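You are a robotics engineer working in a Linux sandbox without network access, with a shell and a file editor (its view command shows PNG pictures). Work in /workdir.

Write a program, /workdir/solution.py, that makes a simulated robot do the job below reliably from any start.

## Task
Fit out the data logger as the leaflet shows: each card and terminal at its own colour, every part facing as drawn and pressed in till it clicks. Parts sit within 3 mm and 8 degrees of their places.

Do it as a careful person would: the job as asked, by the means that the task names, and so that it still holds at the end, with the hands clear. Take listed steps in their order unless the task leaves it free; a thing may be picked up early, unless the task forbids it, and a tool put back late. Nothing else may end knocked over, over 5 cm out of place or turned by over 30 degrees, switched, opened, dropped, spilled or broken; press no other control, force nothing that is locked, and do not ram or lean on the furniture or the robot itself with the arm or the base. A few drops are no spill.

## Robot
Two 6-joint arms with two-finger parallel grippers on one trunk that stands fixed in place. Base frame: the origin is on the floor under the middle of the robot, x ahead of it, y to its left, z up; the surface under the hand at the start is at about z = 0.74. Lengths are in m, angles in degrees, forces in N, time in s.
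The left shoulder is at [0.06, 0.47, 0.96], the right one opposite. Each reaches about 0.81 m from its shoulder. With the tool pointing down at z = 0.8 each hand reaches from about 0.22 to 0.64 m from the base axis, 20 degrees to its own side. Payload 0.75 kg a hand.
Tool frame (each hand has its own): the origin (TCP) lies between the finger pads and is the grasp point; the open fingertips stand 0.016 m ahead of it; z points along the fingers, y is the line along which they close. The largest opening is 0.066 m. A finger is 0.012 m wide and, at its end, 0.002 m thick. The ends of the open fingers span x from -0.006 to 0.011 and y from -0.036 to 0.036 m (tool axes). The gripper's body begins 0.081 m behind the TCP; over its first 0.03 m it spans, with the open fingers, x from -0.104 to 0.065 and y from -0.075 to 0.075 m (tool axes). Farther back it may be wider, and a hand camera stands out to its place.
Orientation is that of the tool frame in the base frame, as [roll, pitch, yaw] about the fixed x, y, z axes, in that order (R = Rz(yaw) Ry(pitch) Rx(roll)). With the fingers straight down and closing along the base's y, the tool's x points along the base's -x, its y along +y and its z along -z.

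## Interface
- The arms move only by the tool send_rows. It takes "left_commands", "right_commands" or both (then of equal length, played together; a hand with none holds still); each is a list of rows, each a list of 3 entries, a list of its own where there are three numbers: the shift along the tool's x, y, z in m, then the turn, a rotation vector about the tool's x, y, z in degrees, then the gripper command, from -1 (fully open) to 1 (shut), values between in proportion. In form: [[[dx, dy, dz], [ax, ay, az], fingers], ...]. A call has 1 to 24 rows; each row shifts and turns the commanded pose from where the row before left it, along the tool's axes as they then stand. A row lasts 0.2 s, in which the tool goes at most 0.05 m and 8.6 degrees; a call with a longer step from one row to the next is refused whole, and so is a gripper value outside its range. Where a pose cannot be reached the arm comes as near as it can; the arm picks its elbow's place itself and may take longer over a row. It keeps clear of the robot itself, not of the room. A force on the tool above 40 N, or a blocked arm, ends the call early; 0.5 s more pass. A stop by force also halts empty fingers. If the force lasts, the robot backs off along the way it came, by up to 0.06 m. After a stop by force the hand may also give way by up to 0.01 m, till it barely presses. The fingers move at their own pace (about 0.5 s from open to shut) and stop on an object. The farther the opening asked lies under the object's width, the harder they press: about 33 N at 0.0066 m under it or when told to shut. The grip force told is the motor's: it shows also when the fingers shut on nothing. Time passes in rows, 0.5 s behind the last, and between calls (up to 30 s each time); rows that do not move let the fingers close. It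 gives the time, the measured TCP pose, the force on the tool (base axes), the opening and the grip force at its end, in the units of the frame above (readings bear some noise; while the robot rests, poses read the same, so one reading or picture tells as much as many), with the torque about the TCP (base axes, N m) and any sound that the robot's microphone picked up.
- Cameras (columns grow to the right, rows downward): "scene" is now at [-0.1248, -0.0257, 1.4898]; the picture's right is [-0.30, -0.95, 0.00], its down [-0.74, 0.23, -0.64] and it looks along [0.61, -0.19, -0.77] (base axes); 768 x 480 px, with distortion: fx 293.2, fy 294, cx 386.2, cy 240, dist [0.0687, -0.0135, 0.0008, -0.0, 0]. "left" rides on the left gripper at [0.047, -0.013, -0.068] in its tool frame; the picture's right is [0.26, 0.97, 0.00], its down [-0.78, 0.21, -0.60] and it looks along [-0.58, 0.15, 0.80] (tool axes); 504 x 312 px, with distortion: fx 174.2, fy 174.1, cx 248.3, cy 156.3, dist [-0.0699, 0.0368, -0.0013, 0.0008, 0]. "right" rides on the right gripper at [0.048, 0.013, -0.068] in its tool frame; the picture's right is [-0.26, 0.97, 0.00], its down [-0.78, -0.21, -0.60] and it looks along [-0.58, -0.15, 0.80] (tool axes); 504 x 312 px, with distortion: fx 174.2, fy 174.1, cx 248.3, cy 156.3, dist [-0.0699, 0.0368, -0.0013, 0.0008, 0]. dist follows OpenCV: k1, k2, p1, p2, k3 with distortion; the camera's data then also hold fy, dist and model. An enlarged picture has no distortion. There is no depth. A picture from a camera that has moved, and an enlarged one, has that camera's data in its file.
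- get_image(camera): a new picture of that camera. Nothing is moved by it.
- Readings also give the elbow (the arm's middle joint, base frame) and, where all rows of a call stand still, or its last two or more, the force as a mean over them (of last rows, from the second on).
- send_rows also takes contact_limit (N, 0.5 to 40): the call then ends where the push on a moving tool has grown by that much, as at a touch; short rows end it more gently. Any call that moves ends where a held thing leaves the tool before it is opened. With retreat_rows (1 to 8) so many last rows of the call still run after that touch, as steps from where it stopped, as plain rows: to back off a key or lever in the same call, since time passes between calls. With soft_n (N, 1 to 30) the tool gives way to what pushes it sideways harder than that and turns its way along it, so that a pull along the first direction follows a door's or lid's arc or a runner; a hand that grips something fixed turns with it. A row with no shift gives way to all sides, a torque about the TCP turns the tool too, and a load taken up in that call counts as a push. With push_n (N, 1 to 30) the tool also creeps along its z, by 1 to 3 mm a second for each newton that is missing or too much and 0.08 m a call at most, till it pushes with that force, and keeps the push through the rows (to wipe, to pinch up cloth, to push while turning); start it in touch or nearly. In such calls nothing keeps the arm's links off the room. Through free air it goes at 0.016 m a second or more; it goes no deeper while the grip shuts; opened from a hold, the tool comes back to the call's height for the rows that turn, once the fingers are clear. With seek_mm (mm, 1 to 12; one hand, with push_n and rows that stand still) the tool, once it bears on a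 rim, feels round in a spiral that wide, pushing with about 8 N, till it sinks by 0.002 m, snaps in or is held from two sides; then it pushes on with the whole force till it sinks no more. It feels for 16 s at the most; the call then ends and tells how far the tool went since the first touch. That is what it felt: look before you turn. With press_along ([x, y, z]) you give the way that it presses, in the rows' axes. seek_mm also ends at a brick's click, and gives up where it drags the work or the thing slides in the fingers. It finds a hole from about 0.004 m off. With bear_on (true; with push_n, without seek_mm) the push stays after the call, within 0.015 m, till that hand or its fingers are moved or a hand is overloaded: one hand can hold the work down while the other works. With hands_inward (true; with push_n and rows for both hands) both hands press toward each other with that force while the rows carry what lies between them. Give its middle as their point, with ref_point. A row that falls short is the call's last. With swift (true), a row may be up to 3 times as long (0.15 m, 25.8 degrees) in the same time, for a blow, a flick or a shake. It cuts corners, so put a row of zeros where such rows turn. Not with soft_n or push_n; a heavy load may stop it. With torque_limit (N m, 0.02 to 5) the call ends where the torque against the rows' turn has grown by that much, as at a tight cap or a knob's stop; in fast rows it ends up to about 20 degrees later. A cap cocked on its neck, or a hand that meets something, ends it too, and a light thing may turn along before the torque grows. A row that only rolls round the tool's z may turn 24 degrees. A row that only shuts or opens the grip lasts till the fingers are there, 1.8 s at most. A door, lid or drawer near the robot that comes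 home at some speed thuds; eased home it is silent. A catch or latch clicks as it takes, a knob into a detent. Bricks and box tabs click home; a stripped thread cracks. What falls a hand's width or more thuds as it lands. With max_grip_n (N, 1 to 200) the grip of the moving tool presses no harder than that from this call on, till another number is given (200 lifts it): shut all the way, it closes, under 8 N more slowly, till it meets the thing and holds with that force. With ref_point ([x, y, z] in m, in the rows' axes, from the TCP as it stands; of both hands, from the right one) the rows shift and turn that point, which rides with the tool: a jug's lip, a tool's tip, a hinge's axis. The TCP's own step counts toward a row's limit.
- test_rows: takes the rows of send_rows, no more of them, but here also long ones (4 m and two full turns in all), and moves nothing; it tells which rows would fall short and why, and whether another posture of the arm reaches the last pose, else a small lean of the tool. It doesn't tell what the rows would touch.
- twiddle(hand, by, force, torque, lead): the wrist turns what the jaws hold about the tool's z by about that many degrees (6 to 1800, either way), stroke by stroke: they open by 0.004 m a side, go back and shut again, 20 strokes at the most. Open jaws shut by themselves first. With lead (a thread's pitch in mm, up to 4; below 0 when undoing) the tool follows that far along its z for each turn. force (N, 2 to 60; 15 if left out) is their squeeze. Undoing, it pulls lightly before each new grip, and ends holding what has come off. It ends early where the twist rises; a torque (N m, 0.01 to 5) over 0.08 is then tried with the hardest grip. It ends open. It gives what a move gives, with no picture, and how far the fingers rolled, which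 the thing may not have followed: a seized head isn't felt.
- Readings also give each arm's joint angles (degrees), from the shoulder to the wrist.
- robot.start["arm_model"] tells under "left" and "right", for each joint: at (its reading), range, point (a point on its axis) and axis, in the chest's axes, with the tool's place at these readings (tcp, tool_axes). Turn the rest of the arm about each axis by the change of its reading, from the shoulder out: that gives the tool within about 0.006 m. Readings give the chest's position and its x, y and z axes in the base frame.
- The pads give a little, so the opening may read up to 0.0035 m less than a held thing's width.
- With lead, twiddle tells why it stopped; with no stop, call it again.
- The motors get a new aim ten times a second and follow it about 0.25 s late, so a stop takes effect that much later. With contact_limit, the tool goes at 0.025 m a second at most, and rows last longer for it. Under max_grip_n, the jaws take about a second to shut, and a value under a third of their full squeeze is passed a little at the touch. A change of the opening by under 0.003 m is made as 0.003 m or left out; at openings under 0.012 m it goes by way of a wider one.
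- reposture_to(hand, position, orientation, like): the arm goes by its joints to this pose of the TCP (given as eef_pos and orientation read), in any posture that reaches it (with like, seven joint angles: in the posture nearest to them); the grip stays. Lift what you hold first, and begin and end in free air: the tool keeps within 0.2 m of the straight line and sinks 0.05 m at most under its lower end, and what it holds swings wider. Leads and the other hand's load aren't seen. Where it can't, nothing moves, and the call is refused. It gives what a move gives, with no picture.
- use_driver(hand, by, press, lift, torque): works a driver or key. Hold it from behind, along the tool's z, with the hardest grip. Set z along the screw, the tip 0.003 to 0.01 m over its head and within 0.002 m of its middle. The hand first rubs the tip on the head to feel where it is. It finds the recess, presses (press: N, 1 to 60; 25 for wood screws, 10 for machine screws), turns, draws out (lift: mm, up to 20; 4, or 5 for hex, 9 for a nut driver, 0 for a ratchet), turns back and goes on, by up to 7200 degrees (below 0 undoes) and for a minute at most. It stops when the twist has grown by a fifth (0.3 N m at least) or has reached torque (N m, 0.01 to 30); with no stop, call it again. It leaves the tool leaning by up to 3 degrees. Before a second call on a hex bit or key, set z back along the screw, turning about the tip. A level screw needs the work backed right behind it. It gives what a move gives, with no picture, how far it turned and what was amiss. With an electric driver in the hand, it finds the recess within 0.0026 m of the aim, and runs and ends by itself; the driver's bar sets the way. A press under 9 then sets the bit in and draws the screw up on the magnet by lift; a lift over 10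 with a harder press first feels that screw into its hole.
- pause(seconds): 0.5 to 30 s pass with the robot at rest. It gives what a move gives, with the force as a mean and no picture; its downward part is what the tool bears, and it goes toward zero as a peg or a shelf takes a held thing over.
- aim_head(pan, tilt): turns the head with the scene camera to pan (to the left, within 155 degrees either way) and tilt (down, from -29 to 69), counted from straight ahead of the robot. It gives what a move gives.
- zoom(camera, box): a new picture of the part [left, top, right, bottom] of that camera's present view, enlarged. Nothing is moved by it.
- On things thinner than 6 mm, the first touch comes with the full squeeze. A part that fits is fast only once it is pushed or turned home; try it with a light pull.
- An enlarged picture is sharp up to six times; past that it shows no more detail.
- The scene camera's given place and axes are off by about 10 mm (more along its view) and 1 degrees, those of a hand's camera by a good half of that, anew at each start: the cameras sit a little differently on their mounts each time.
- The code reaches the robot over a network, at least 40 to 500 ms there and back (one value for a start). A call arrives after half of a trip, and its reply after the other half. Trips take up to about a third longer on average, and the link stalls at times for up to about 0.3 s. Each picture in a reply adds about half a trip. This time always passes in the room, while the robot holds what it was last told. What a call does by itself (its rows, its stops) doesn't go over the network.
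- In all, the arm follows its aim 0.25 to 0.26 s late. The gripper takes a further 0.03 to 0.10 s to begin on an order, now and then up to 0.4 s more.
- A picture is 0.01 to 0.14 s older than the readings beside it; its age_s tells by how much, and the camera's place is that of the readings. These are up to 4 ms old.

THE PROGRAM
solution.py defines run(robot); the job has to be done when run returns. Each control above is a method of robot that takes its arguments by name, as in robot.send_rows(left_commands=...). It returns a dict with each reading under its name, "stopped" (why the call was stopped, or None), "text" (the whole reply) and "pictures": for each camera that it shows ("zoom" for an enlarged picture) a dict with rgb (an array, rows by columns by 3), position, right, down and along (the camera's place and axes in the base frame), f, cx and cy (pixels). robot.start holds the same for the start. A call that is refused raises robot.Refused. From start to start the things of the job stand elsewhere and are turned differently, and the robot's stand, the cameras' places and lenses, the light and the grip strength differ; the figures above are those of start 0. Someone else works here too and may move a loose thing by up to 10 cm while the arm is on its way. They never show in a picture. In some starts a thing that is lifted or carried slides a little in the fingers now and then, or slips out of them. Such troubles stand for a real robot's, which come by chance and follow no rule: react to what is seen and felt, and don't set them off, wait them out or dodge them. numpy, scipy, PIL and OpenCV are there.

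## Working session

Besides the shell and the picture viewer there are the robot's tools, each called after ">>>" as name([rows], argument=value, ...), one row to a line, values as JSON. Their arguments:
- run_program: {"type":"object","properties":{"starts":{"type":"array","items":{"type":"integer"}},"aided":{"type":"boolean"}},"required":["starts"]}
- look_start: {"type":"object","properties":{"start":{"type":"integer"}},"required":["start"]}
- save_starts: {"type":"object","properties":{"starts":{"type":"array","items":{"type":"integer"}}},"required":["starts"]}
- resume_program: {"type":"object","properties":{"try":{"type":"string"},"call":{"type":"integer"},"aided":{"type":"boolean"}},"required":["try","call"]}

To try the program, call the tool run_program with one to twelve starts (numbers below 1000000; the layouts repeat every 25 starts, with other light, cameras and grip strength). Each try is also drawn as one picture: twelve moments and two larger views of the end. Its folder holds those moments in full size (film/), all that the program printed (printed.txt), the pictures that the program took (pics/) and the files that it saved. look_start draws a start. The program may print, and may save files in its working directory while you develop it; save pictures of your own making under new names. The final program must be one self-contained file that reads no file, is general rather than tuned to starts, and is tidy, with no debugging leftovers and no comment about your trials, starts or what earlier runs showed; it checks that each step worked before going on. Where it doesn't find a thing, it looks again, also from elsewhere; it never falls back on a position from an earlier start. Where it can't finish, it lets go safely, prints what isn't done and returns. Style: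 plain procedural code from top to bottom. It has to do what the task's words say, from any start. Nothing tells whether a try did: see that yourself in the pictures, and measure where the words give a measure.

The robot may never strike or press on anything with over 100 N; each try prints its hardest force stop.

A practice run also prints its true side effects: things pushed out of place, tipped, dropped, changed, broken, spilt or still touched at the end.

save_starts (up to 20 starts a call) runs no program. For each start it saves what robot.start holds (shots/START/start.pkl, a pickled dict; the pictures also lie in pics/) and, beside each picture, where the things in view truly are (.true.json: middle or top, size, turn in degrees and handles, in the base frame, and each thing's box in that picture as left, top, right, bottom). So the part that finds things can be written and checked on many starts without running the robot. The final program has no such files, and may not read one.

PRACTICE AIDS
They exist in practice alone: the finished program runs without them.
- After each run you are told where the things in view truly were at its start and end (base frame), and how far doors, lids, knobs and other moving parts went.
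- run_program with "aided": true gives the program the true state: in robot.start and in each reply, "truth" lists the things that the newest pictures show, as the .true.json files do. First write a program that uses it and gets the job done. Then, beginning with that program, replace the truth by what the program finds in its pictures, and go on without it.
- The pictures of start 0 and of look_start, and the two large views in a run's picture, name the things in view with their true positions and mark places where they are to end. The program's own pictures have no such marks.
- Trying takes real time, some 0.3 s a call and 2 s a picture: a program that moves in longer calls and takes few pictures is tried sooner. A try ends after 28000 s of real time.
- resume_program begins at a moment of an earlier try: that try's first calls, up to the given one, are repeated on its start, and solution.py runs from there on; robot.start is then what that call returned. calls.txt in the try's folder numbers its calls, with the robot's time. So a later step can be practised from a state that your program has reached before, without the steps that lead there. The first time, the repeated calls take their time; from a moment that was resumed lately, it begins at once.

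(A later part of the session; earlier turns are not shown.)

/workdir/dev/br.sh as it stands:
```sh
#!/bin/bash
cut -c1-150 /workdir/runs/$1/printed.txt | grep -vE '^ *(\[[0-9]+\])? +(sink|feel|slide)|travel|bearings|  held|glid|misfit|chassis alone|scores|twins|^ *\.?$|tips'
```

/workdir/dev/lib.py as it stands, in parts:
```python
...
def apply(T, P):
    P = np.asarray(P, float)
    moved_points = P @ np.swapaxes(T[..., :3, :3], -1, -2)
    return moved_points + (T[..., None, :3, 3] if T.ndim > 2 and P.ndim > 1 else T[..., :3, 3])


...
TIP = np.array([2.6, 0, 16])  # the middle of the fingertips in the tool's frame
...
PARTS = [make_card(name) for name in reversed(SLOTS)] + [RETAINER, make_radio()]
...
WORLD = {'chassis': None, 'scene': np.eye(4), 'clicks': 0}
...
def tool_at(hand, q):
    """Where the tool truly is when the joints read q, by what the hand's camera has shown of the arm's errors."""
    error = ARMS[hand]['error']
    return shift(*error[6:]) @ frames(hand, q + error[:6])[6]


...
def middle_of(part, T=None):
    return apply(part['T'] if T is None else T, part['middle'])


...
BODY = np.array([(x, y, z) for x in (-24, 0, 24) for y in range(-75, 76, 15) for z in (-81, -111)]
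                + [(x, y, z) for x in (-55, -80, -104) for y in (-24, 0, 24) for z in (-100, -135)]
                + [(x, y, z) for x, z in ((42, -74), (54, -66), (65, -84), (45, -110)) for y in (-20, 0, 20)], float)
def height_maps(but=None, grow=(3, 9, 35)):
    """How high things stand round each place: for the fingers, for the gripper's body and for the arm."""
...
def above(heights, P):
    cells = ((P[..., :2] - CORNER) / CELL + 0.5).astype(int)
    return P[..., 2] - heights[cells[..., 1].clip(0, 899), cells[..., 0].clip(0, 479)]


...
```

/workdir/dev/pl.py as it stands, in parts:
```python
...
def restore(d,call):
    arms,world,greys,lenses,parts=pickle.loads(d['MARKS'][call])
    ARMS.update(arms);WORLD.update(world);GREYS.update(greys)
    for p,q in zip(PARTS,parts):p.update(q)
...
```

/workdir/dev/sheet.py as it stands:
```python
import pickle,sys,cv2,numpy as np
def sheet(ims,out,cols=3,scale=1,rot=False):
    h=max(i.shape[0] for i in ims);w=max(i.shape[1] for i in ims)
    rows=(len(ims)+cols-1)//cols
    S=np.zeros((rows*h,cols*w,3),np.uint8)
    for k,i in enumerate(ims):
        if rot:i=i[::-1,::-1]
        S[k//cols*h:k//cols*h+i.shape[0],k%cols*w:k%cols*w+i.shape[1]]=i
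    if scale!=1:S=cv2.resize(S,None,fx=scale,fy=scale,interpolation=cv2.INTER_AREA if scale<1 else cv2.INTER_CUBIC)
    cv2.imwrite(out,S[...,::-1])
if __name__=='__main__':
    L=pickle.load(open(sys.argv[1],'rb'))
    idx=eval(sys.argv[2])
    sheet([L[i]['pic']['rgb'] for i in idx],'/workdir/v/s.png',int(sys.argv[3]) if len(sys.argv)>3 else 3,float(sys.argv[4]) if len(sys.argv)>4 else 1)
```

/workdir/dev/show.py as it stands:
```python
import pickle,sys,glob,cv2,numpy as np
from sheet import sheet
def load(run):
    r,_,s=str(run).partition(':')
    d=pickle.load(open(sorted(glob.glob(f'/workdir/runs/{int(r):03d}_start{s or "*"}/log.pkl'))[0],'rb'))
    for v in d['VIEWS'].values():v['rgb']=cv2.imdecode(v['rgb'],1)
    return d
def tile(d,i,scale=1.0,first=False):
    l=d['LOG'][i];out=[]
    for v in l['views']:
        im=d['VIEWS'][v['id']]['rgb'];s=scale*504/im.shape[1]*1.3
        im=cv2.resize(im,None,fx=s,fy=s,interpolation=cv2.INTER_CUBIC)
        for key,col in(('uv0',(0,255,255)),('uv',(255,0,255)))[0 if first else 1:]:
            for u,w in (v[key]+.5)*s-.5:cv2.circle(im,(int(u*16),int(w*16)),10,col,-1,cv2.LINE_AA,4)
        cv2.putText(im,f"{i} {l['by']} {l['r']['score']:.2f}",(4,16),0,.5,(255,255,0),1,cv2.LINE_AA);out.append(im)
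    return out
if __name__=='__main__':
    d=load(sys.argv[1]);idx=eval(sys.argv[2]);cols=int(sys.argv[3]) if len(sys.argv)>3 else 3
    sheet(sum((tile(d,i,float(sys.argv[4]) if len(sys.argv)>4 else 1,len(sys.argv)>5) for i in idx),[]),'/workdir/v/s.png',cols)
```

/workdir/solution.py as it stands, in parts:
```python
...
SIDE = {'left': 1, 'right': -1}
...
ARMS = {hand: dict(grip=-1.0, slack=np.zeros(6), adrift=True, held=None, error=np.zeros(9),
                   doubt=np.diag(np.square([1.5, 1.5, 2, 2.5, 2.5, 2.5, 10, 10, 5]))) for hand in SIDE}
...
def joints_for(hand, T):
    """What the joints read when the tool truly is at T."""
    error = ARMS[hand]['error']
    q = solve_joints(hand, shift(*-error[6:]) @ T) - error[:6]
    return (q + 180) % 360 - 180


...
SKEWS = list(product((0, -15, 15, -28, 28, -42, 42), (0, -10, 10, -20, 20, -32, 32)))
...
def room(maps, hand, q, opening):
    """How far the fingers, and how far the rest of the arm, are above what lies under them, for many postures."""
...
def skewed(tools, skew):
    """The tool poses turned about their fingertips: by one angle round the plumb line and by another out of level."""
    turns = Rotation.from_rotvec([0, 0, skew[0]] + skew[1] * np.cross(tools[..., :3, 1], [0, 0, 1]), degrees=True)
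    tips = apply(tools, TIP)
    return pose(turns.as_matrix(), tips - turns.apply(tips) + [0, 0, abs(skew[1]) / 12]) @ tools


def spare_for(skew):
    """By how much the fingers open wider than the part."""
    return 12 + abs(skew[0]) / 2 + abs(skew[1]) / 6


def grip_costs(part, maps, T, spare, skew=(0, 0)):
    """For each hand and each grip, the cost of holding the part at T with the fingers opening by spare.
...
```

```bash
cd /workdir; cat src/e_see.py; cat src/e_seek.py
```

```text
# ---------------------------------------------------------------- looking

LENSES = {}
GREYS = {}


def zoom(robot, camera, T, point, times):
    """An enlarged picture round the point, from the camera that is at T."""
    lens = LENSES[camera]
    Q = apply(inv(T), point)
    xy = Q[:2] / max(Q[2], 1e-3)
    r2 = min(xy @ xy, 2.0)
    middle = xy * (1 + lens['dist'][0] * r2 + lens['dist'][1] * r2 ** 2) * lens['f'] + [lens['cx'], lens['cy']]
    size = np.array(lens['rgb'].shape[1::-1])
    half = size / times / 2
    middle = np.clip(middle, half, size - half)
    return robot.zoom(camera=camera, box=np.r_[middle - half, middle + half].round().astype(int).tolist())['pictures']['zoom']


def hand_view(robot, hand, point, times):
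    """A view of the point from the hand's camera, placed where that camera is believed to be."""
    arm = ARMS[hand]
    picture = zoom(robot, hand, tool_now(hand) @ arm['mount'], point, times)
    EXTRA.append((hand, CALLS[0], arm['read'], camera_pose(picture), arm['mount']))  #D
    return make_view(hand, picture, tool_now(hand) @ arm['mount'], moved(finger_shapes(arm['width']), tool_now(hand)))


def fit_mount(view, width):
    """Where the view was truly taken from, by the dark outline of the open fingers; after the score of that fit."""
    outline, eye, results = finger_outline(width), view['T'][:3, 3], []
    P, _, normal = edge_points(outline, np.eye(4), view, 8)
    shifts = np.mgrid[-20:21:2, -20:21:2, -20:21:2].reshape(3, -1).T
    uv, grey = project(view, P + shifts[:, None]), view['tone'].mean(2)
    for brighter in (0.5, 0.8, 1.2):
        dark = cv2.GaussianBlur(np.minimum(grey, np.percentile(grey, 15) + brighter), (0, 0), 2.5)
        best = shifts[(sample(dark, uv - 5 * normal) - sample(dark, uv + 5 * normal)).mean(1).argmax()]
        x, score, _ = fit(outline, np.eye(4), [view], doubt([8] * 3 + [0.4] * 3), eye, np.r_[best, 0, 0, 0], (16, 8, 4))
        results.append((score, inv(nudged(np.eye(4), x, eye)) @ view['T']))
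    print('  mount', view['camera'], (max(results, key=first_of)[1] - view['T'])[:3, 3].round(1), np.round([r[0] for r in results], 2))  #D
    return max(results, key=first_of)


def find_mount(robot, hand):
    """Finds where the hand's camera really sits. If the fingers do not stand out, it tries another background."""
    arm, results = ARMS[hand], []
    for roll in (0, -60, 60):
        jump(robot, hand, joints_for(hand, shift(310, 480 * SIDE[hand], 1030) @ leaning(0, 0, roll)))
        view = hand_view(robot, hand, apply(tool_now(hand), (2, 0, 5)), 1.7)
        results.append(fit_mount(dict(view, T=arm['mount'], cover=[]), arm['width']))
        if results[-1][0] > 0.85:
            break
    arm['mount'] = max(results, key=first_of)[1]


def scene_view(robot, point, times):
    picture = zoom(robot, 'scene', WORLD['scene'] @ WORLD['head'], point, times)
    return make_view('scene', picture, WORLD['scene'] @ camera_pose(picture))


def note_grey(view):
    """Notes the tint in which the view's camera shows the grey jig."""
    P = apply(WORLD['chassis'], np.mgrid[-120:105:8, -290:290:8, 1:2].reshape(3, -1).T)
    uv = project(view, P[~hidden(P, view['T'][:3, 3], moved(standing_shapes(), WORLD['chassis']) + view['cover'])])
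    if inside(view, uv).sum() > 50:
        GREYS[view['camera']] = np.median(sample(tint_of(view['rgb']), uv[None, inside(view, uv)])[0], 0)


def find_chassis(robot):
    """Finds the chassis with the scene camera, and that camera's error from the chassis' standing level."""
    shapes = FIXTURE + [s for y in RACK for s in moved(PARTS[0]['shapes'], shift(y=y))]
    for pan, tilt in ((-3, 48), (-20, 45), (15, 45)):
        robot.aim_head(pan=pan, tilt=tilt)
        WORLD['head'] = camera_pose(robot.get_image(camera='scene')['pictures']['scene'])
        T = shift(540, 0, TABLE + JIG) @ shift(y=700 * np.tan(np.radians(pan)))
        view = scene_view(robot, T[:3, 3], 2.0)
        T = locate(shapes, T, [view], doubt([45, 70, 8, 1, 1, 6]), T[:3, 3], 25000)['T']
        views = [scene_view(robot, apply(T, (0, y, 20)), 4.5) for y in (-110, 140)]
        found = locate(shapes, T, views, doubt([5, 5, 5, 1, 1, 1]), T[:3, 3])
        print('  chassis', found['T'][:3, 3].round(1), turn_of(found['T']).round(1), round(found['score'], 2))  #D
        if found['score'] > 0.4:
            T, eye = found['T'], WORLD['head'][:3, 3]
            tilted = Rotation.align_vectors([[0, 0, 1]], [T[:3, 2]])[0].as_rotvec(degrees=True)
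            level = nudged(np.eye(4), np.r_[0, 0, 0, 0.7 * tilted], eye)
            middle = apply(level, T[:3, 3])
            WORLD['chassis'] = shift(middle[0], middle[1], TABLE + JIG) @ spin(2, turn_of(T)[2])
            WORLD['scene'] = WORLD['chassis'] @ inv(T)
            note_grey(dict(view, T=WORLD['scene'] @ view['T']))
            return True
    return False


def track_chassis(robot):
    """Looks whether the jig, which stands loose, has been pushed aside, and takes along what is on it."""
    before = WORLD['chassis']
    middle = before[:3, 3]
    view = dict(scene_view(robot, middle + [0, 20, 20], 4), cover=loose_shapes())
    found = dict(T=before, score=0.0)
    for way, turn, count in ((4, 1, 3000), (35, 5, 25000), (4, 1, 3000)):
        if found['score'] < 0.45:
            found = locate(standing_shapes(), found['T'], [view], doubt([way, way, 0.1, 0.03, 0.03, turn]), middle, count)
    x = np.r_[(found['T'] - before)[:2, 3], 0, 0, 0, turn_of(found['T'] @ inv(before))[2]]
    if found['score'] > 0.35 and norm(x * [1, 1, 0, 0, 0, 3]) > 1.5:
        print('  jig moved', x.round(1), round(found['score'], 2))  #D
        WORLD['chassis'] = nudged(before, x, middle)
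        for part in PARTS:
            if part['T'] is not None and (np.abs(apply(inv(before), middle_of(part))[:2] + [8, 0]) < [120, 300]).all():
                part['T'] = nudged(part['T'], x, middle)
        for arm in ARMS.values():
            arm['doubt'][6:, 6:] += np.outer(x[:3], x[:3]) / max(norm(x[:3]) / 5, 1) ** 2


def take_bearings(robot, hand, point, but=None):
    """Corrects what is known of the arm's errors by where its camera sees the fixture round the point."""
    arm, view = ARMS[hand], hand_view(robot, hand, point, 1.6)
    cover = loose_shapes(but)
    if arm['held']:
        cover += moved(arm['held']['shapes'], tool_now(hand) @ arm['hold'])
    shapes, covered = standing_shapes(but), dict(view, cover=view['cover'] + cover)
    if len(edge_points(shapes, WORLD['chassis'], covered)[0]) < 250:
        return False
    known = arm['doubt']
    for pushed in (0, 8):
        arm['doubt'] = known + np.diag([0, 0, 0, 0, 0, 0, 1, 1, 0.1]) * pushed ** 2
        J, spread = tool_doubt(hand)
        found = locate(shapes, WORLD['chassis'], [covered], spread, tool_now(hand)[:3, 3],
                       20000 if np.trace(spread) > 120 else 3000)
        print('  bearings', hand, found['x'].round(1), round(found['score'], 2), 'prior', np.sqrt(np.diag(spread)).round(1))  #D
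        if found['score'] > 0.35:
            break
    else:
        arm['doubt'] = known
        return False
    if (np.abs(apply(inv(WORLD['chassis']), point)[:2]) < [68, 100]).all():  # the chassis has play in its jig
        shapes = [s for s in shapes if (np.abs(s['corners'][:, :2]) < [69, 101]).all()]
        x, _, H = fit(shapes, WORLD['chassis'], [covered], spread, tool_now(hand)[:3, 3], found['x'])
        if np.abs(x - found['x']).max() > 0.4: print('  chassis alone', (x - found['x']).round(1))  #D
        found.update(T=nudged(WORLD['chassis'], x, tool_now(hand)[:3, 3]), H=H)
    if hand not in GREYS:
        note_grey(dict(view, T=WORLD['chassis'] @ inv(found['T']) @ view['T']))
    true = WORLD['chassis'] @ inv(found['T']) @ tool_now(hand)
    gain = arm['doubt'] @ J.T @ inv(J @ arm['doubt'] @ J.T)
    for _ in range(3):
        now = tool_now(hand)
        arm['error'] = arm['error'] + gain @ np.r_[true[:3, 3] - now[:3, 3], turn_of(true @ inv(now))]
    arm['doubt'] = arm['doubt'] - gain @ (J @ arm['doubt'] @ J.T - inv(found['H']) * 4 - doubt([0.3] * 3 + [0.15] * 3)) @ gain.T
    return True


def part_view(robot, camera, part, T):
    """A close view of the part at T, with the other things that may be in the way."""
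    if camera == 'scene':
        view = scene_view(robot, middle_of(part, T), 6)
    else:
        eye = tool_now(camera) @ ARMS[camera]['mount']
        rays = unit(apply(inv(eye) @ T, part['corners']))
        middle = unit(rays.min(0) + rays.max(0))
        times = np.clip(0.75 * middle[2] ** 2 / (norm(rays - middle, axis=1).max() + 0.05), 1.2, 4)
        view = hand_view(robot, camera, apply(eye, 100 * middle), times)
    others = moved(standing_shapes(part) + PRINT, WORLD['chassis']) + loose_shapes(part)
    _, uv, normal = edge_points(others, np.eye(4), view, 1.5)
    return dict(view, cover=view['cover'] + others[1:], known=cKDTree(np.c_[uv, 2 * doubled(normal)]))


def see_held(robot, hand):
    """Finds how the part sits in the fingers, between which it may have slid and swung. Tells whether it was seen.

    A pose farther from the last one has to fit clearly better."""
    arm = ARMS[hand]
    part, view = arm['held'], part_view(robot, hand, arm['held'], tool_now(hand) @ arm['hold'])
    tool = tool_now(hand)
    found = dict(score=0.0)
    for play in (0.2, 1, 3):
        spread = doubt(np.minimum(play, [9, 1, 9, 1, 9, 1]) * [1.5, 0.6, 1.5, 1.5, 3, 1.5], tool)
        trial = locate(part['shapes'], tool @ arm['hold'], [view], spread, apply(tool, TIP), int(2500 * play))
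        for _ in range(3):
            if norm(trial['x']) > 1.5:
                again = locate(part['shapes'], trial['T'], [view], doubt([1, 0.3, 1, 0.5, 2, 0.5], tool), apply(tool, TIP), 800)
                trial = again if again['score'] > trial['score'] - 0.01 else dict(trial, x=np.zeros(6))
        print('  held', np.r_[apply(inv(tool) @ trial['T'] @ inv(arm['hold']), TIP) - TIP, turn_of(inv(tool) @ trial['T'] @ inv(arm['hold']))].round(1), round(trial['score'], 2))  #D
        found = trial if trial['score'] > found['score'] + 0.03 else found
        if found['score'] > 0.6 and play >= 1:
            break
    if found['score'] > 0.4:
        arm['hold'] = inv(tool) @ found['T']
    return found['score'] > 0.4


# ---------------------------------------------------------------- finding loose parts

def likeness(view, part):
    """For each pixel of the view, how well it has the part's colour."""
    tint = np.array(TINTS[part['name']])
    off = norm(tint_of(view['rgb']) - GREYS[view['camera']] - tint, axis=2) / (0.08 + 0.14 * norm(tint))
    return np.exp(-0.5 * off ** 2).astype(np.float32)


def inner_pixels(part, T, view, outline):
    """Pixels on the part's coloured body that lie well off its edges. The retainer's sides mirror the table."""
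    corners = part['shapes'][0]['corners']
    points = RANDOM.uniform(corners.min(0) + 0.5, corners.max(0) - 0.5, (80, 3))
    if part is RETAINER:
        upright = np.abs(T[2, :3]).argmax()
        points[:, upright] = corners[(corners @ T[2, :3]).argmax(), upright]
    uv = project(view, apply(T, points))
    return uv[np.argsort(-norm(uv[:, None] - outline, axis=2).min(1))[:16]]


def explained(view, part):
    """Where a wide view shows the edges of known things, or something large that stands beside the jig."""
    chassis = WORLD['chassis']
    odd = (norm(tint_of(view['rgb']) - GREYS[view['camera']] - TINTS['table'], axis=2) > 0.2).astype(np.uint8)
    jig = project(view, apply(chassis, FIXTURE[0]['corners'])).clip(-9999, 9999)
    cv2.fillConvexPoly(odd, cv2.convexHull(jig.astype(np.int32)), 0)
    mask = cv2.dilate(cv2.morphologyEx(cv2.medianBlur(odd, 9), cv2.MORPH_OPEN, np.ones((45, 45))), np.ones((5, 5)))
    shapes = moved(standing_shapes(part) + PRINT, chassis) + loose_shapes(part)
    columns, rows = edge_points(shapes, np.eye(4), dict(view, cover=[]), 2)[1].round().astype(int).T
    mask[rows, columns] = 1
    return cv2.dilate(mask, np.ones((5, 5)))


def value_at(view, image, points):
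    """What the image, which matches the view, holds at each of the points; 0 outside it."""
    uv = project(view, points)
    seen = inside(view, uv, 10)
    columns, rows = (uv * seen[:, None]).astype(int).T
    return image[rows, columns] * seen


def tinted(view, part, points):
    """Which of the points the view shows near something of the part's colour."""
    return value_at(view, cv2.dilate(cv2.blur(likeness(view, part), (5, 5)), np.ones((21, 21))), points) > 0.4


def scan(part, view, lies):
    """Poses in which a wide view might show the part lying about in one of these ways, each with its merit."""
    flow = flow_of(tone_of(cv2.medianBlur(view['rgb'], 5)), 0.8 * view['grain'])
    like = likeness(view, part) * (1 - norm(flow, axis=2))
    if norm(TINTS[part['name']]) < 0.2:
        flow *= 1 - explained(view, part)[..., None]
    flow = cv2.GaussianBlur(flow, (0, 0), 1.0)
    x, y = np.mgrid[-305:215:2, -400:400:2].reshape(2, -1)
    places = apply(WORLD['chassis'], np.c_[x, y, np.where((np.abs(x) < 68) & (np.abs(y) < 100), BOARD, -JIG / 2)])
    busy = value_at(view, cv2.blur(norm(flow, axis=2), (31, 31)), places + [0, 0, 8])
    places = places[tinted(view, part, places + [0, 0, 8]) & (busy > 0.08)]
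    cells = places // [100 if view['camera'] == 'scene' else 40]
    gap = max(3, np.ptp(part['corners'], axis=0).max() / 18)
    found = []
    for cell in np.unique(cells, axis=0):
        here = places[(cells == cell).all(1)]
        moves = (project(view, here) - project(view, here.mean(0)))[:, None]
        for T in shift(*here.mean(0)) @ lies:
            _, uv, normal = edge_points(part['rough'], T, dict(view, cover=[]), gap)
            if len(uv) > 10:
                merit = (sample(flow, moves + uv) * doubled(normal)).sum(2).mean(1)
                merit *= sample(like, moves + inner_pixels(part, T, view, uv)).mean(1)
                found.append((merit.max(), shift(*here[merit.argmax()] - here.mean(0)) @ T))
    return found


def middle_of(part, T=None):
    return apply(part['T'] if T is None else T, part['middle'])


def turned(part, T, turn):
    """The pose T turned about the part's middle, along the part's own axes."""
    return T @ shift(*part['middle']) @ turn @ shift(*-part['middle'])


def apart(A, B):
    """The angle between two poses."""
    return norm(turn_of(A @ inv(B)), axis=-1)


def rested(part, T, eye):
    """The pose T moved along the line of sight to where the part rests on what is under it."""
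    ground = cv2.erode(np.minimum(height_maps(part, grow=(1,))[0], TABLE + JIG + BOARD), np.ones((3, 3)))
    points = apply(T, np.r_[part['corners'], (part['corners'] + part['middle']) / 2])
    steps = np.arange(25, -25, -0.5)[:, None] * unit(middle_of(part, T) - eye)
    gaps = np.sort(above(ground, points + steps[:, None]), axis=1)[:, :3].mean(1)
    return shift(*steps[np.argmax(gaps > 0)]) @ T if gaps.max() > 0 else T


def weigh_twins(part, T, view):
    """Adds what the view says of the part's look-alike poses at T to its votes, and gives the likeliest of them."""
    if len(part['twins']) == 1:
        return T
    poses = T @ part['twins']
    part['votes'] += [(P, evidence(part['holes'], P, view)) for P in poses]
    tally = np.array([sum(value for voted, value in part['votes'] if apart(voted, P) < 35) for P in poses])
    first, second = np.argsort(-tally, kind='stable')[:2]
    part.update(margin=tally[first] - tally[second], rival=poses[second])
    print('    twins', tally.round(1))  #D
    return poses[first]


def confirm(part, T, view):
    """How sure it is, by its edges and its colour, that a close view shows the part near T; and its pose there."""
    turn, middle = min(7, 250 / np.ptp(part['corners'], axis=0).max()), middle_of(part, T)
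    level = locate(part['rough'], T, [view], doubt([3, 3, 3, 0.7, 0.7, turn]), middle, 1500)['T']
    tilted = locate(part['rough'], level, [view], doubt([2, 2, 2, 8, 8, turn]), middle, 2500)['T']
    score, T = max((agreement(part['rough'], level, view), level),
                   (agreement(part['rough'], tilted, view) - 0.04, tilted), key=first_of)
    if score <= 0:
        return 0.0, T
    if len(part['twins']) > 1 and score > 0.3:
        twin = max(T @ part['twins'], key=lambda P: evidence(part['holes'], P, view))
        twin = locate(part['shapes'], twin, [view], doubt([1, 1, 1, 3, 3, 3]), middle, 500)['T']
        score, T = max((score, T), (agreement(part['shapes'], twin, view), twin), key=first_of)
    outline = edge_points(part['rough'], T, dict(view, cover=[]), 3)[1]
    like = sample(likeness(view, part), inner_pixels(part, T, view, outline)[None]).mean()
    return score * min(0.3 + 2 * like, 1), T


def seat_of(part, T):
    """The home or card place in which the part at T stands, fully or part way, if any."""
    places = WORLD['chassis'] @ np.array(part['homes'] + list(CARD_PLACES) * (part['name'] in SLOTS))
    offsets = (T - places)[:, :3, 3]
    near = (norm(offsets[:, :2], axis=1) < 7) & (offsets[:, 2] > -6) & (offsets[:, 2] < part['depth'] + 5)
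    near &= apart(places, T) < 14
    return places[near.argmax()] if near.any() else None


def candidates(part, views, lies):
    """The few different poses that the wide views suggest most."""
    found = sorted((pair for view in views for pair in scan(part, view, lies)), key=first_of, reverse=True)
    chosen = []
    for merit, T in found[:400]:
        close = [U for U in chosen if norm(middle_of(part, T) - middle_of(part, U)) < 20]
        if len(chosen) < 14 and merit > 0.4 * found[0][0] and len(close) < 6 \
                and all(apart(T @ part['twins'], U).min() > 25 for U in close):
            chosen.append(T)
    return chosen


def best_of(robot, camera, part, guesses):
    """Looks closely at each guess. Gives the best score, with its pose and its view."""
    views, results = [], [(0.0, None, None)]
    for T in guesses:
        middle = middle_of(part, T)
        view = next((view for point, view in views if norm(point - middle) < (60 if camera == 'scene' else 20)), None)
        if view is None:
            if max(results, key=first_of)[0] > 0.62:
                continue
            view = part_view(robot, camera, part, T)
            views.append((middle, view))
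        results.append((*confirm(part, T, view), view))
    if len(results) > 1: print('  scores', part['name'], np.round([r[0] for r in results[1:]], 2))  #D
    return max(results, key=first_of)


def wide_views(robot):
    return [scene_view(robot, apply(WORLD['chassis'], (-65, y, 0)), 900 / LENSES['scene']['f']) for y in (-190, 170)]


def find(robot, part, views=None):
    """Finds the part: where it was last known, else in a card's place, else lying flat, else lying anyhow.

    It looks with the camera of the wide views, if such are given. Tells whether it found the part."""
    camera, size = views[0]['camera'] if views else 'scene', np.ptp(part['corners'], axis=0).max()
    best = best_of(robot, camera, part, [] if part['T'] is None else [part['T']])
    for stage, enough in enumerate((0.52, 0.52, 0.56 * (norm(TINTS[part['name']]) > 0.2))):
        if best[0] >= enough or best[0] > 0.45 and seat_of(part, best[1]) is not None:
            break
        views = views or wide_views(robot)
        if stage == 0:
            places = WORLD['chassis'] @ CARD_PLACES[:8 * (part['name'] in SLOTS)]
            guesses = [T for view in views for T in places[tinted(view, part, apply(places, (-20, 0, 68)))]]
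        elif stage == 1:
            period = 180 if len(part['twins']) > 1 or len(part['homes']) > 1 else 360
            turns = spin(2, np.arange(0, period, min(12, 400 / size)))
            guesses = candidates(part, views, np.concatenate([turns @ rest for rest in part['rests']]))
        else:
            lies = [spin(2, RANDOM.uniform(0, 360)) @ resting(part['shapes'], part['middle'], up)
                    for up in RANDOM.normal(size=(1000, 3))]
            guesses = candidates(part, views, np.array(lies))
        score, T, view = best_of(robot, camera, part, guesses)
        for turn in (spin(2, 180), spin(1, 90)):
            if score > 0.3 and stage > 0:
                score, T = max((score, T), confirm(part, turned(part, T, turn), view), key=first_of)
        if score > best[0] + 0.03:
            best, part['votes'] = (score, T, view), []
    score, T, view = best
    if score < 0.4:
        part.update(T=None, lodged=False, votes=[])
        return False
    T = weigh_twins(part, T, view)
    part['lodged'] = seat_of(part, T) is not None
    part['T'] = T if part['lodged'] else rested(part, T, view['T'][:3, 3])
    print('  found', part['name'], round(score, 2), middle_of(part).round(1), turn_of(part['T']).round(), part['lodged'], round(part['margin'], 1))  #D
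    return True


def see_loose(robot, hand, part):
    """Where the hand's camera shows the part, by that arm's reckoning; None if it isn't about where it was."""
    middle = middle_of(part)
    take_bearings(robot, hand, middle, part)
    view = part_view(robot, hand, part, part['T'])
    turn = min(4, 200 / np.ptp(part['corners'], axis=0).max())
    spread = doubt([2, 2, 2, 3, 3, turn]) + np.pad(tool_doubt(hand)[1][:3, :3], (0, 3))
    results = [locate(part['shapes'], part['T'], [view], spread, middle, 6000)]
    if len(part['twins']) > 1 and not part['lodged'] and (part['margin'] < 6 or results[0]['merit'] < 0.65):
        rolls = turned(part, part['T'], np.array([np.eye(4), spin(0, 90), spin(1, 90), spin(2, 90)]))
        results += [locate(part['rough'], T, [view], spread, middle, 6000) for T in rolls]
    found = results[np.argmax([r['merit'] - 0.04 * (k > 1) for k, r in enumerate(results)])]
    print('  seen', found['x'].round(1), np.round([r['merit'] for r in results], 2), round(agreement(part['rough'], found['T'], view), 2))  #D
    if found['merit'] < 0.42 or agreement(part['rough'], found['T'], view) < 0.25:
        return None
    T = weigh_twins(part, found['T'], view)
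    if len(part['twins']) > 1:
        T = locate(part['shapes'], T, [view], doubt([2, 2, 2, 2, 2, 2]), middle_of(part, T), 1500)['T']
    part['T'] = shift(*middle - middle_of(part, T)) @ T
    return T
```

```bash
cd /workdir/dev; python3 show.py 39:28 "[85,86,90,91]" 2 1.0; ls ../runs/039_start28/film
```

```text
00_0s.png
01_48s.png
02_91s.png
03_117s.png
04_152s.png
05_227s.png
06_282s.png
07_389s.png
08_480s.png
09_591s.png
10_808s.png
11_879s.png
```

View /workdir/v/s.png

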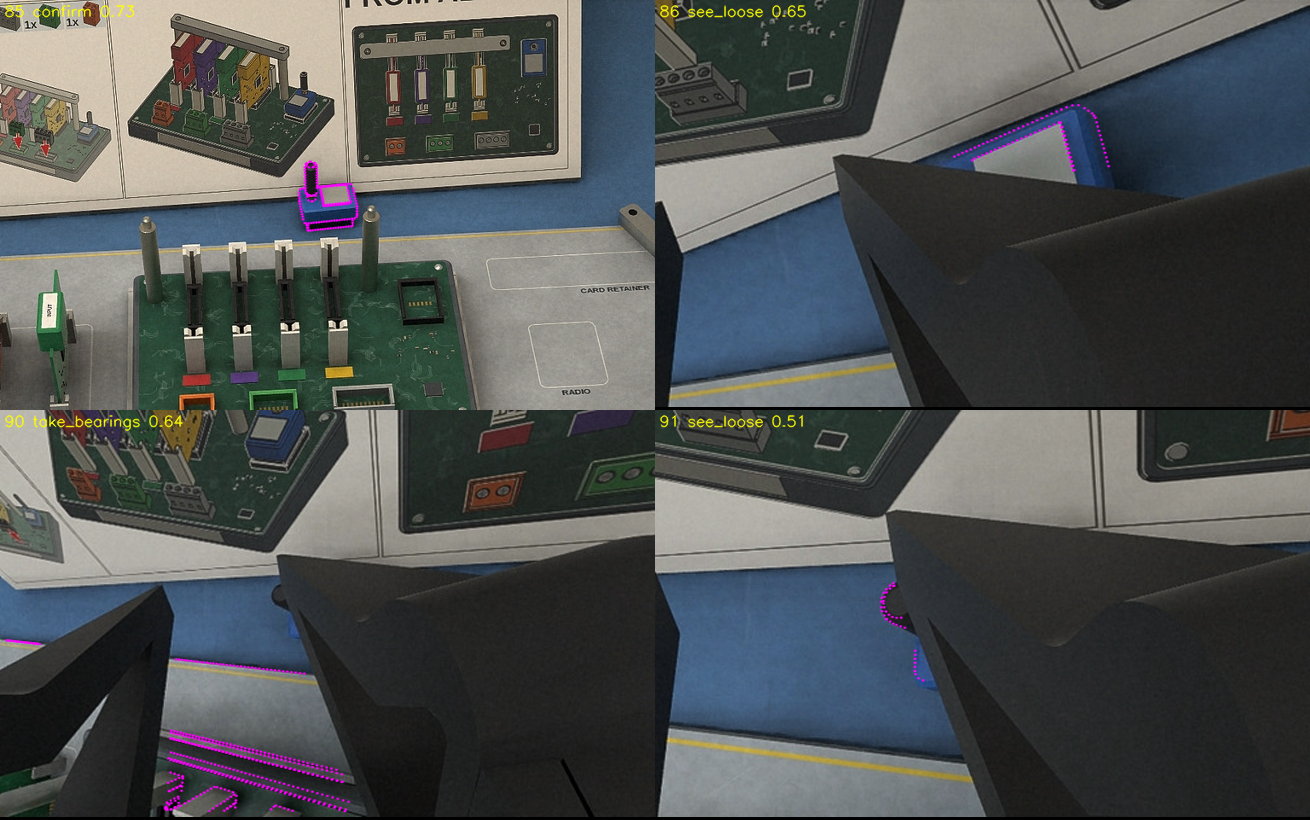

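```bash
cd /workdir; python3 -c "
import cv2,numpy as np
ims=[cv2.imread('runs/039_start28/film/%s.png'%n) for n in ('02_91s','03_117s')]
print(ims[0].shape)
h,w=ims[0].shape[:2]
cv2.imwrite('v/s.png',np.hstack([cv2.resize(i[int(h*.28):int(h*.55),int(w*.42):int(w*.70)],None,fx=3.5,fy=3.5,interpolation=cv2.INTER_CUBIC) for i in ims]))
"; sed -n 20,60p runs/039_start28/calls.txt | cut -c1-100; cat dev/pl.py | head -40; cat src/dbg.py
```

```text
(400, 640, 3)
20 59.4 s zoom
21 62.8 s reposture_to
22 64.4 s reposture_to
23 64.5 s zoom
24 67.4 s reposture_to
25 69.0 s reposture_to
26 70.6 s reposture_to
27 72.2 s reposture_to
28 72.3 s zoom
29 75.4 s reposture_to
30 77.0 s reposture_to
31 77.1 s zoom
32 77.7 s zoom
33 85.9 s send_rows
34 87.6 s reposture_to
35 89.3 s reposture_to
36 89.4 s zoom
37 89.6 s zoom
38 91.0 s send_rows
39 92.2 s send_rows
40 93.3 s send_rows
41 94.2 s send_rows
42 95.3 s send_rows
43 96.3 s send_rows
44 97.3 s send_rows
45 98.3 s send_rows
46 99.3 s send_rows
47 100.3 s send_rows
48 101.3 s send_rows
49 102.3 s send_rows
50 103.3 s send_rows
51 104.3 s send_rows
52 105.3 s send_rows
53 106.3 s send_rows
54 107.3 s send_rows
55 108.3 s send_rows
56 109.4 s send_rows
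57 110.8 s send_rows
58 111.8 s send_rows
59 113.4 s send_rows
60 116.6 s send_rows
import sys,pickle,time,numpy as np
sys.path.insert(0,'/workdir/dev');sys.path.insert(0,'/workdir')
from show import load
from solution import *
def restore(d,call):
    arms,world,greys,lenses,parts=pickle.loads(d['MARKS'][call])
    ARMS.update(arms);WORLD.update(world);GREYS.update(greys)
    for p,q in zip(PARTS,parts):p.update(q)
def options(part,n=8):
    maps=height_maps(part);t=time.time()
    C=np.array([grip_costs(part,maps,part['T'],spare_for(s),s) for s in SKEWS]);print('time',round(time.time()-t,1))
    seen=set()
    for k in np.argsort(C.ravel())[:3000]:
        s,c=divmod(k,C.shape[1]);side,g=divmod(c,len(part['grips']));hand=list(SIDE)[side]
        if not np.isfinite(C[s,c]) or len(seen)>=n:break
        G=part['grips'][g];tool=skewed(part['T']@G,SKEWS[s]);key=(tuple(apply(G,TIP).round()),abs(SKEWS[s][0]),abs(SKEWS[s][1]),abs(SKEWS[s][2]))
        if key in seen:continue
        seen.add(key);q=joints_for(hand,tool)
        print('  ',round(C[s,c],1),hand,g,SKEWS[s],'tips',apply(inv(WORLD['chassis'])@tool,TIP).round(),'along',tool[:3,2].round(2),'closing',tool[:3,1].round(2),'xup',tool[2,0].round(2),'q',q.round(),'room',np.round(room(maps,hand,q[None],14+spare_for(SKEWS[s])),1).ravel())
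if __name__=='__main__':
    R=PARTS[4]
    for run,call,i in (('031:20',438,217),('028:5',499,269)):
        d=load(run);restore(d,call);R['T']=d['LOG'][i]['r']['T'];print(run);options(R);plan(R,[])
        C=WORLD['chassis'];y=apply(inv(C),middle_of(R))[1]
        for x in (118.5,122,130):
            R['T']=C@shift(x,y,-8);print('flat at',x);options(R,3)


# ---- dev hooks
import pickle, time, sys, base64
np.set_printoptions(precision=2, suppress=True, linewidth=200)
LOG = []
EXTRA = []
JOINTS = []
VERBOSE = True
VIEWS = {}
CALLS = [0]
MARKS = {}
RESUME = None
_locate = locate
_make_view = make_view
def make_view(camera, picture, T, cover=()):
    v = _make_view(camera, picture, T, cover); v['id'] = len(VIEWS); VIEWS[v['id']] = {k: picture[k] for k in ('rgb', 'f', 'cx', 'cy')}
    VIEWS[v['id']].update(rgb=cv2.imencode('.jpg', v['rgb'], [cv2.IMWRITE_JPEG_QUALITY, 93, cv2.IMWRITE_JPEG_SAMPLING_FACTOR, cv2.IMWRITE_JPEG_SAMPLING_FACTOR_444])[1], camera=camera, T=T, call=CALLS[0], width=ARMS.get(camera, {}).get('width'), mount=ARMS.get(camera, {}).get('mount'))
    return v
def locate(shapes, T, views, spread, pivot, *a, **k):
    r = _locate(shapes, T, views, spread, pivot, *a, **k)
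    f = sys._getframe(1)
    while f.f_code.co_name.startswith('<'): f = f.f_back
    LOG.append(dict(by=f.f_code.co_name, T=T, spread=spread, pivot=pivot, r=r, args=a, part=(f.f_locals.get('part') or {}).get('name'),
                    views=[dict(id=v['id'], T=v['T'], uv0=edge_points(shapes, T, v, 4)[1].astype(np.float32), uv=edge_points(shapes, r['T'], v, 3)[1].astype(np.float32)) for v in views]))
    if f.f_code.co_name != 'confirm' or LOG[-2]['by'] != 'confirm': print(' [%d]' % (len(LOG) - 1), end='')
    return r
CAP = 3500
class Capped(Exception): pass
class Counted:
    def __init__(s, robot): s.robot, s.start, s.Refused = robot, robot.start, robot.Refused
    def __getattr__(s, name):
        def call(**k):
            CALLS[0] += 1
            if CALLS[0] > CAP: raise Capped()
            return getattr(s.robot, name)(**k)
        return call
def trace(tag, hand, T, points):
    arm = ARMS[hand]
    print('    ' + tag, np.round(gap_to(hand, T, points), 1), (apply(tool_now(hand), points) - apply(T, points)).mean(0).round(1), turn_of(tool_now(hand) @ inv(T)).round(1), arm['force'], (solve_joints(hand, arm['aim']) - arm['q']).round(1))
def checkpoint():
    lenses = {c: dict({k: v for k, v in l.items() if k != 'rgb'}, shape=l['rgb'].shape) for c, l in LENSES.items()}
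    MARKS[CALLS[0]] = pickle.dumps((ARMS, WORLD, GREYS, lenses, [{k: p[k] for k in ('T', 'lodged', 'done', 'votes', 'margin', 'rival') if k in p} for p in PARTS]))
    print('-- call', CALLS[0], 'cpu', round(time.process_time()))
if 'wake' in globals():
    _wake = wake
    def wake(robot):
        if RESUME is None:
            return _wake(robot)
        CALLS[0] = RESUME[0]
        arms, world, greys, lenses, parts = pickle.loads(base64.b64decode(RESUME[1]))
        ARMS.update(arms); WORLD.update(world); GREYS.update(greys)
        LENSES.update({c: dict(l, rgb=np.zeros(l['shape'], np.uint8)) for c, l in lenses.items()})
        for p, q in zip(PARTS, parts): p.update(q)
        return True
_run = run
def run(robot):
    t = time.process_time()
    try:
        _run(Counted(robot))
    except Capped:
        print('CAPPED')
    except Exception:
        import traceback; print('CRASH', traceback.format_exc())
    finally:
        pickle.dump(dict(JOINTS=JOINTS, LOG=LOG, VIEWS=VIEWS, MARKS=MARKS, EXTRA=globals().get('EXTRA'), WORLD=WORLD, GREYS=GREYS), open('log.pkl', 'wb'))
        print(' ' * 2500 + '.')
        print('cpu', round(time.process_time() - t), 'pictures', len(VIEWS), 'calls', CALLS[0], 'not done', [p['name'] for p in PARTS if not p['done']])
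```

View /workdir/v/s.png

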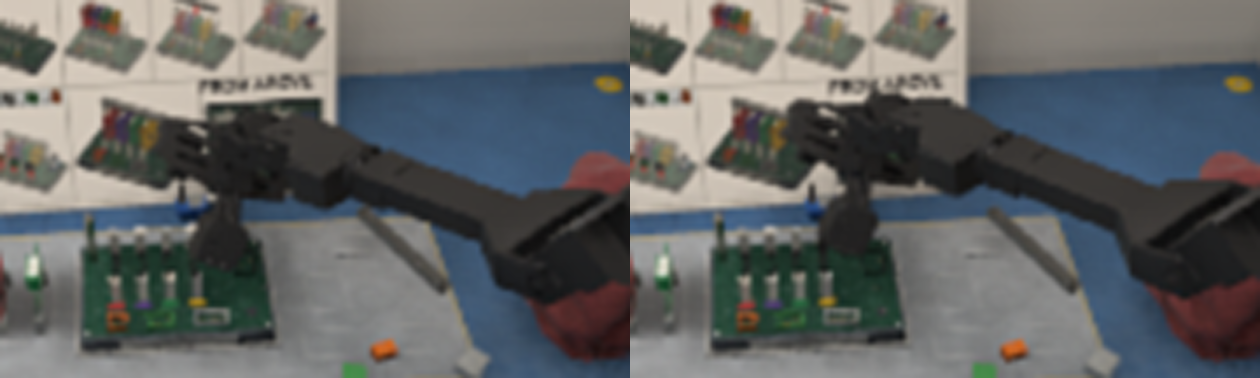

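```bash
cd /workdir/dev; cat > r3.py <<'E'
from pl import *
for run,c0,i,calls in (('039:28',92,86,(57,58)),('027:3',109,87,None)):
    d=load(run);restore(d,c0)
    R=PARTS[5];R['T']=d['LOG'][i]['T'];C=WORLD['chassis']
    print(run,'radio',middle_of(R).round(1),'chassis',C[:3,3].round(1))
    maps=height_maps(R)
    for j in d['JOINTS']:
        if j[0]=='right' and j[3]<c0 and j[1]=='steer' and j[7][2]>4:
            T=tool_at('right',j[6]);P=apply(T,BODY);a=above(maps[1],P);k=np.argsort(a)[:3]
            print(j[3],'tip',apply(inv(C)@T,TIP).round(),'F',j[7],'M',j[9],[(BODY[m].tolist(),a[m].round(1),apply(inv(C),P[m]).round().tolist()) for m in k])
E
python3 r3.py
```

```text
039:28 radio [677.5 -47.9 752.3] chassis [536.4 -23.  748. ]
55 tip [139. -16.  45.] F [-7.2 -5.1  4.4] M [0.01, 0.2, 0.08] [([-104.0, 0.0, -100.0], np.float64(10.8), [-17.0, -32.0, 63.0]), ([-24.0, 0.0, -81.0], np.float64(12.3), [58.0, -48.0, 94.0]), ([-104.0, -24.0, -100.0], np.float64(23.0), [-17.0, -11.0, 75.0])]
56 tip [141. -15.  47.] F [-10.   -6.9   7.4] M [0.02, 0.37, 0.28] [([-104.0, 0.0, -100.0], np.float64(10.8), [-15.0, -31.0, 62.0]), ([-104.0, -24.0, -100.0], np.float64(23.0), [-16.0, -10.0, 75.0]), ([-104.0, 24.0, -100.0], np.float64(28.6), [-14.0, -52.0, 50.0])]
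58 tip [141. -15.  47.] F [-2.5 -3.4 11.7] M [-0.17, 0.82, 0.4] [([-104.0, 0.0, -100.0], np.float64(10.3), [-15.0, -31.0, 62.0]), ([-104.0, -24.0, -100.0], np.float64(22.6), [-16.0, -10.0, 74.0]), ([-104.0, 24.0, -100.0], np.float64(28.2), [-14.0, -51.0, 50.0])]
027:3 radio [685.  -74.3 752.2] chassis [544.5 -46.8 748. ]Traceback (most recent call last):
  File "/workdir/dev/r3.py", line 7, in <module>
    for j in d['JOINTS']:
             ~^^^^^^^^^^
KeyError: 'JOINTS'
```

```bash
cd /workdir/dev; cat > r3.py <<'E'
from pl import *
import solution as S
def options(part,n=10):
    maps=height_maps(part);t=time.time()
    C=np.array([grip_costs(part,maps,part['T'],spare_for(s),s) for s in SKEWS]);print('time',round(time.time()-t,1))
    seen=set()
    for k in np.argsort(C.ravel())[:3000]:
        s,c=divmod(k,C.shape[1]);side,g=divmod(c,len(part['grips']));hand=list(SIDE)[side]
        if not np.isfinite(C[s,c]) or len(seen)>=n:break
        G=part['grips'][g];tool=skewed(part['T']@G,SKEWS[s]);key=(tuple(apply(G,TIP).round()),abs(SKEWS[s][0]),abs(SKEWS[s][1]),tool[2,0]>0)
        if key in seen:continue
        seen.add(key);q=joints_for(hand,tool)
        print('  ',round(C[s,c],1),hand,g,SKEWS[s],'tips',apply(inv(WORLD['chassis'])@tool,TIP).round(),'along',tool[:3,2].round(2),'closing',tool[:3,1].round(2),'xup',tool[2,0].round(2),'q',q.round(),'room',np.round(room(maps,hand,q[None],part['widths'][g]+spare_for(SKEWS[s])),1).ravel())
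if __name__=='__main__':
  for run,c0,i in (('039:28',92,86),):
    d=load(run);restore(d,c0)
    R=PARTS[5];R['T']=d['LOG'][i]['T'];C=WORLD['chassis']
    print(run,'radio',middle_of(R).round(1),'chassis',C[:3,3].round(1),ARMS['right']['error'].round(1))
    options(R,5)
    S.BODY = np.array([(x, y, z) for x in (-24, -8, 8, 24) for y in range(-75, 76, 15) for z in (-81,)]+[(x, y, z) for x in (-24, 24) for y in range(-75, 76, 15) for z in (-96,-111)]
                + [(x, y, z) for x in (-40, -56, -72, -88, -104) for y in (-24, -8, 8, 24) for z in (max(-100,-66+x*.62),-117,-135)]
                + [(x, y, z) for x, z in ((42, -74), (54, -66), (65, -84), (45, -110)) for y in (-20, 0, 20)], float)
    print(len(S.BODY));options(R,12)
E
python3 r3.py
```

```text
039:28 radio [677.5 -47.9 752.3] chassis [536.4 -23.  748. ] [ 2.8  0.3  0.5 -5.4 -1.   1.4  3.8 16.   0.6]
time 0.3
   10.4 right 1348 (0, -20) tips [140. -17.  37.] along [ 0.58  0.42 -0.7 ] closing [ 0.25 -0.91 -0.34] xup 0.63 q [  31.   67.   40.    9.   29. -157.] room [37.2 22. ]
   10.9 right 1298 (0, -32) tips [140. -17.  38.] along [ 0.63  0.45 -0.64] closing [ 0.08 -0.85 -0.53] xup 0.57 q [  31.   64.   48.   10.   18. -144.] room [34.2 12.1]
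   10.9 right 1450 (-15, -10) tips [140. -17.  36.] along [ 0.64  0.36 -0.68] closing [ 0.34 -0.93 -0.17] xup 0.71 q [  33.   66.   42.   -6.   26. -153.] room [37.8  3.6]
   11.9 right 398 (0, -32) tips [140. -17.  30.] along [ 0.63  0.45 -0.64] closing [ 0.08 -0.85 -0.53] xup 0.57 q [  31.   65.   47.   10.   17. -144.] room [26.2  4.1]
   13.6 right 1400 (-15, -32) tips [140. -17.  38.] along [ 0.62  0.48 -0.63] closing [ 0.13 -0.84 -0.52] xup 0.58 q [  31.   64.   48.   18.   17. -154.] room [31.8  8.8]
160
time 0.3
   12.3 right 1400 (0, -32) tips [140. -17.  38.] along [ 0.52  0.64 -0.57] closing [ 0.36 -0.77 -0.53] xup 0.63 q [ 26.  65.  48.  60.  23. 153.] room [32.9  3.1]
   14.3 right 1298 (15, -32) tips [140. -17.  38.] along [ 0.54  0.6  -0.59] closing [ 0.32 -0.79 -0.52] xup 0.62 q [ 27.  65.  48.  53.  21. 162.] room [31.1  4.7]
   16.6 right 1552 (-28, -32) tips [140. -17.  38.] along [ 0.5   0.62 -0.61] closing [ 0.35 -0.79 -0.51] xup 0.61 q [ 27.  66.  44.  50.  26. 163.] room [32.   7.2]
   17.1 right 1652 (-42, -20) tips [140. -17.  37.] along [ 0.5   0.56 -0.66] closing [ 0.5  -0.81 -0.31] xup 0.69 q [ 28.  67.  42.  37.  28. 163.] room [23.6  7.1]
   18.9 right 1654 (-42, -32) tips [140. -17.  38.] along [ 0.48  0.64 -0.6 ] closing [ 0.42 -0.77 -0.49] xup 0.64 q [ 26.  67.  44.  55.  27. 154.] room [30.6 11.2]
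   24.3 right 1709 (-42, 32) tips [140. -17.  38.] along [ 0.51  0.73 -0.45] closing [-0.55  0.68  0.49] xup -0.75 q [ 24.  67.  49.  90.  26. -66.] room [23.   4.7]
```

```bash
cd /workdir; dev/br.sh 039_start29 | grep -A200 "== card retainer" | head -150 | cut -c1-170
```

```text
== card retainer
-- call 438 cpu 92
  found card retainer 0.65 [ 613.4 -215.8  753.3] [  -1.   -1. -127.] False inf
  drag? cost 0.5
  plan card retainer 12.7 0.6 (0, 0) [320.   0. 740.]
 [209]  seen [ 3.1 -7.4 -0.9 -3.9  1.2 -0.5] [0.67] 0.65
  at grip [-0.9  0.1 -0.8] [0.  0.1 0.1]
  gripped 12.9 of 14
  down [ 0.4 -2.5] [-2.2 -5.8  6.5]
-- call 482 cpu 95
  found card retainer 0.7 [313.6   1.7 745.3] [-0. -0.  2.] False inf
  drag? cost 0.0
  plan card retainer 6.8 2.8 (0, 0) home
 [218]  seen [8.8 0.2 0.1 0.1 1.2 0.6] [0.78] 0.75
  at grip [-0.5  0.2  0.5] [ 0.4  0.3 -0.2]
  gripped 13.3 of 14
  slid 6.9 of 7.4 effort 0.2 [ 2.2 -1.5 -4. ] [-0.5 -0.3]
  slid 9.0 of 6.1 effort 0 [ 9.  -3.1 -2.2] [ 1.1 -0.7]
  slid 6.8 of 7.8 effort 12.1 [  1.6  -2.4 -13.4] [-1.5 -2.3]
  sunk to [1.3 3.1] [-7.9  6.7 10.5]
  slid -0.5 of -11.1 effort 23.3 [-8.5  4.3 22.7] [-0.1 -0.1]
-- call 614 cpu 106
  found card retainer 0.73 [598.   35.4 836.5] [-0. -0.  1.] True inf
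  touched left [ 1.3 -0.7  0. ] [ 0.45 -0.45 -0.77]
  slid -0.4 of -7.0 effort 32.5 [ 0.3 -0.6 30.8] [1.  0.5]
  touched right [ 0.2 -0.1  2. ] [ 0.56  0.32 -0.77]
  slid 0.0 of -9.0 effort 33.1 [-0.9 -1.5 30.3] [ 0.8 -0.8]
  touched left [ 1.8 -1.  -0.8] [ 0.35 -0.35 -0.87]
  slid -0.6 of -6.2 effort 32.2 [ 4.  -2.8 33.3] [0.5 0.3]
-- call 709 cpu 109
  found card retainer 0.73 [598.1  35.4 836.4] [-0. -1.  1.] True inf
  touched left [ 1.4 -1.1 -0. ] [ 0.45 -0.45 -0.77]
  slid -0.5 of -7.0 effort 32.4 [-2.5  1.3 31.1] [0.7 0.2]
  touched right [0.9 1.1 2.4] [ 0.56  0.32 -0.77]
  slid -0.3 of -9.4 effort 32.6 [ 2.4  1.9 32.9] [ 0.8 -0.5]
  touched left [-0.  -0.8 -1.9] [ 0.35 -0.35 -0.87]
  slid -0.5 of -5.1 effort 32.4 [-1.1  1.  31.5] [0.6 0.1]
-- call 816 cpu 112
  found card retainer 0.73 [598.1  35.6 836.3] [-0. -1.  1.] True inf
  plan card retainer 6.1 2.5 (0, 0) home
 [272]  seen [-0.4  2.7  2.   2.1  2.8  0.2] [0.67] 0.69
  at grip [ 0.1 -0.  -0.9] [0.  0.1 0.1]
  gripped 13.3 of 14
  slid 14.2 of 10.2 effort 7.6 [ -0.7  -1.3 -12.5] [-1.7 -6. ]
  heard pop
  slid 6.2 of 3.5 effort 0 [ 9.5 -4.6 -3.2] [ 0.4 -0.3]
  slid 6.0 of 5.9 effort 1.2 [ 0.6  0.  -4.2] [ 0.5 -0.4]
  slid 7.0 of 7.0 effort 0 [ 2.  -0.7 -3.1] [ 0.3 -1. ]
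  slid 7.2 of 6.1 effort 0 [-6.4  3.2 -1.8] [ 0.7 -0.3]
  slid 5.4 of 5.8 effort 5.5 [13.5 -6.8 -1.7] [1.9 0.4]
-- call 978 cpu 126
== card retainer
-- call 1083 cpu 277
  found card retainer 0.45 [684.1  32.7 747.8] [ 138.    0. -115.] False inf
  drag? cost inf
  plan card retainer inf inf (0, 0) home
-- call 1090 cpu 311
  found card retainer 0.48 [684.   32.3 748. ] [ 138.    0. -115.] False inf
  drag? cost inf
  plan card retainer inf inf (0, 0) home
Not done: card retainer, radio module, two way terminal, three way terminal, four way terminal
cpu 475 pictures 319 calls 1215 not done ['card retainer', 'radio module', 'two way terminal', 'three way terminal', 'four way terminal']
```

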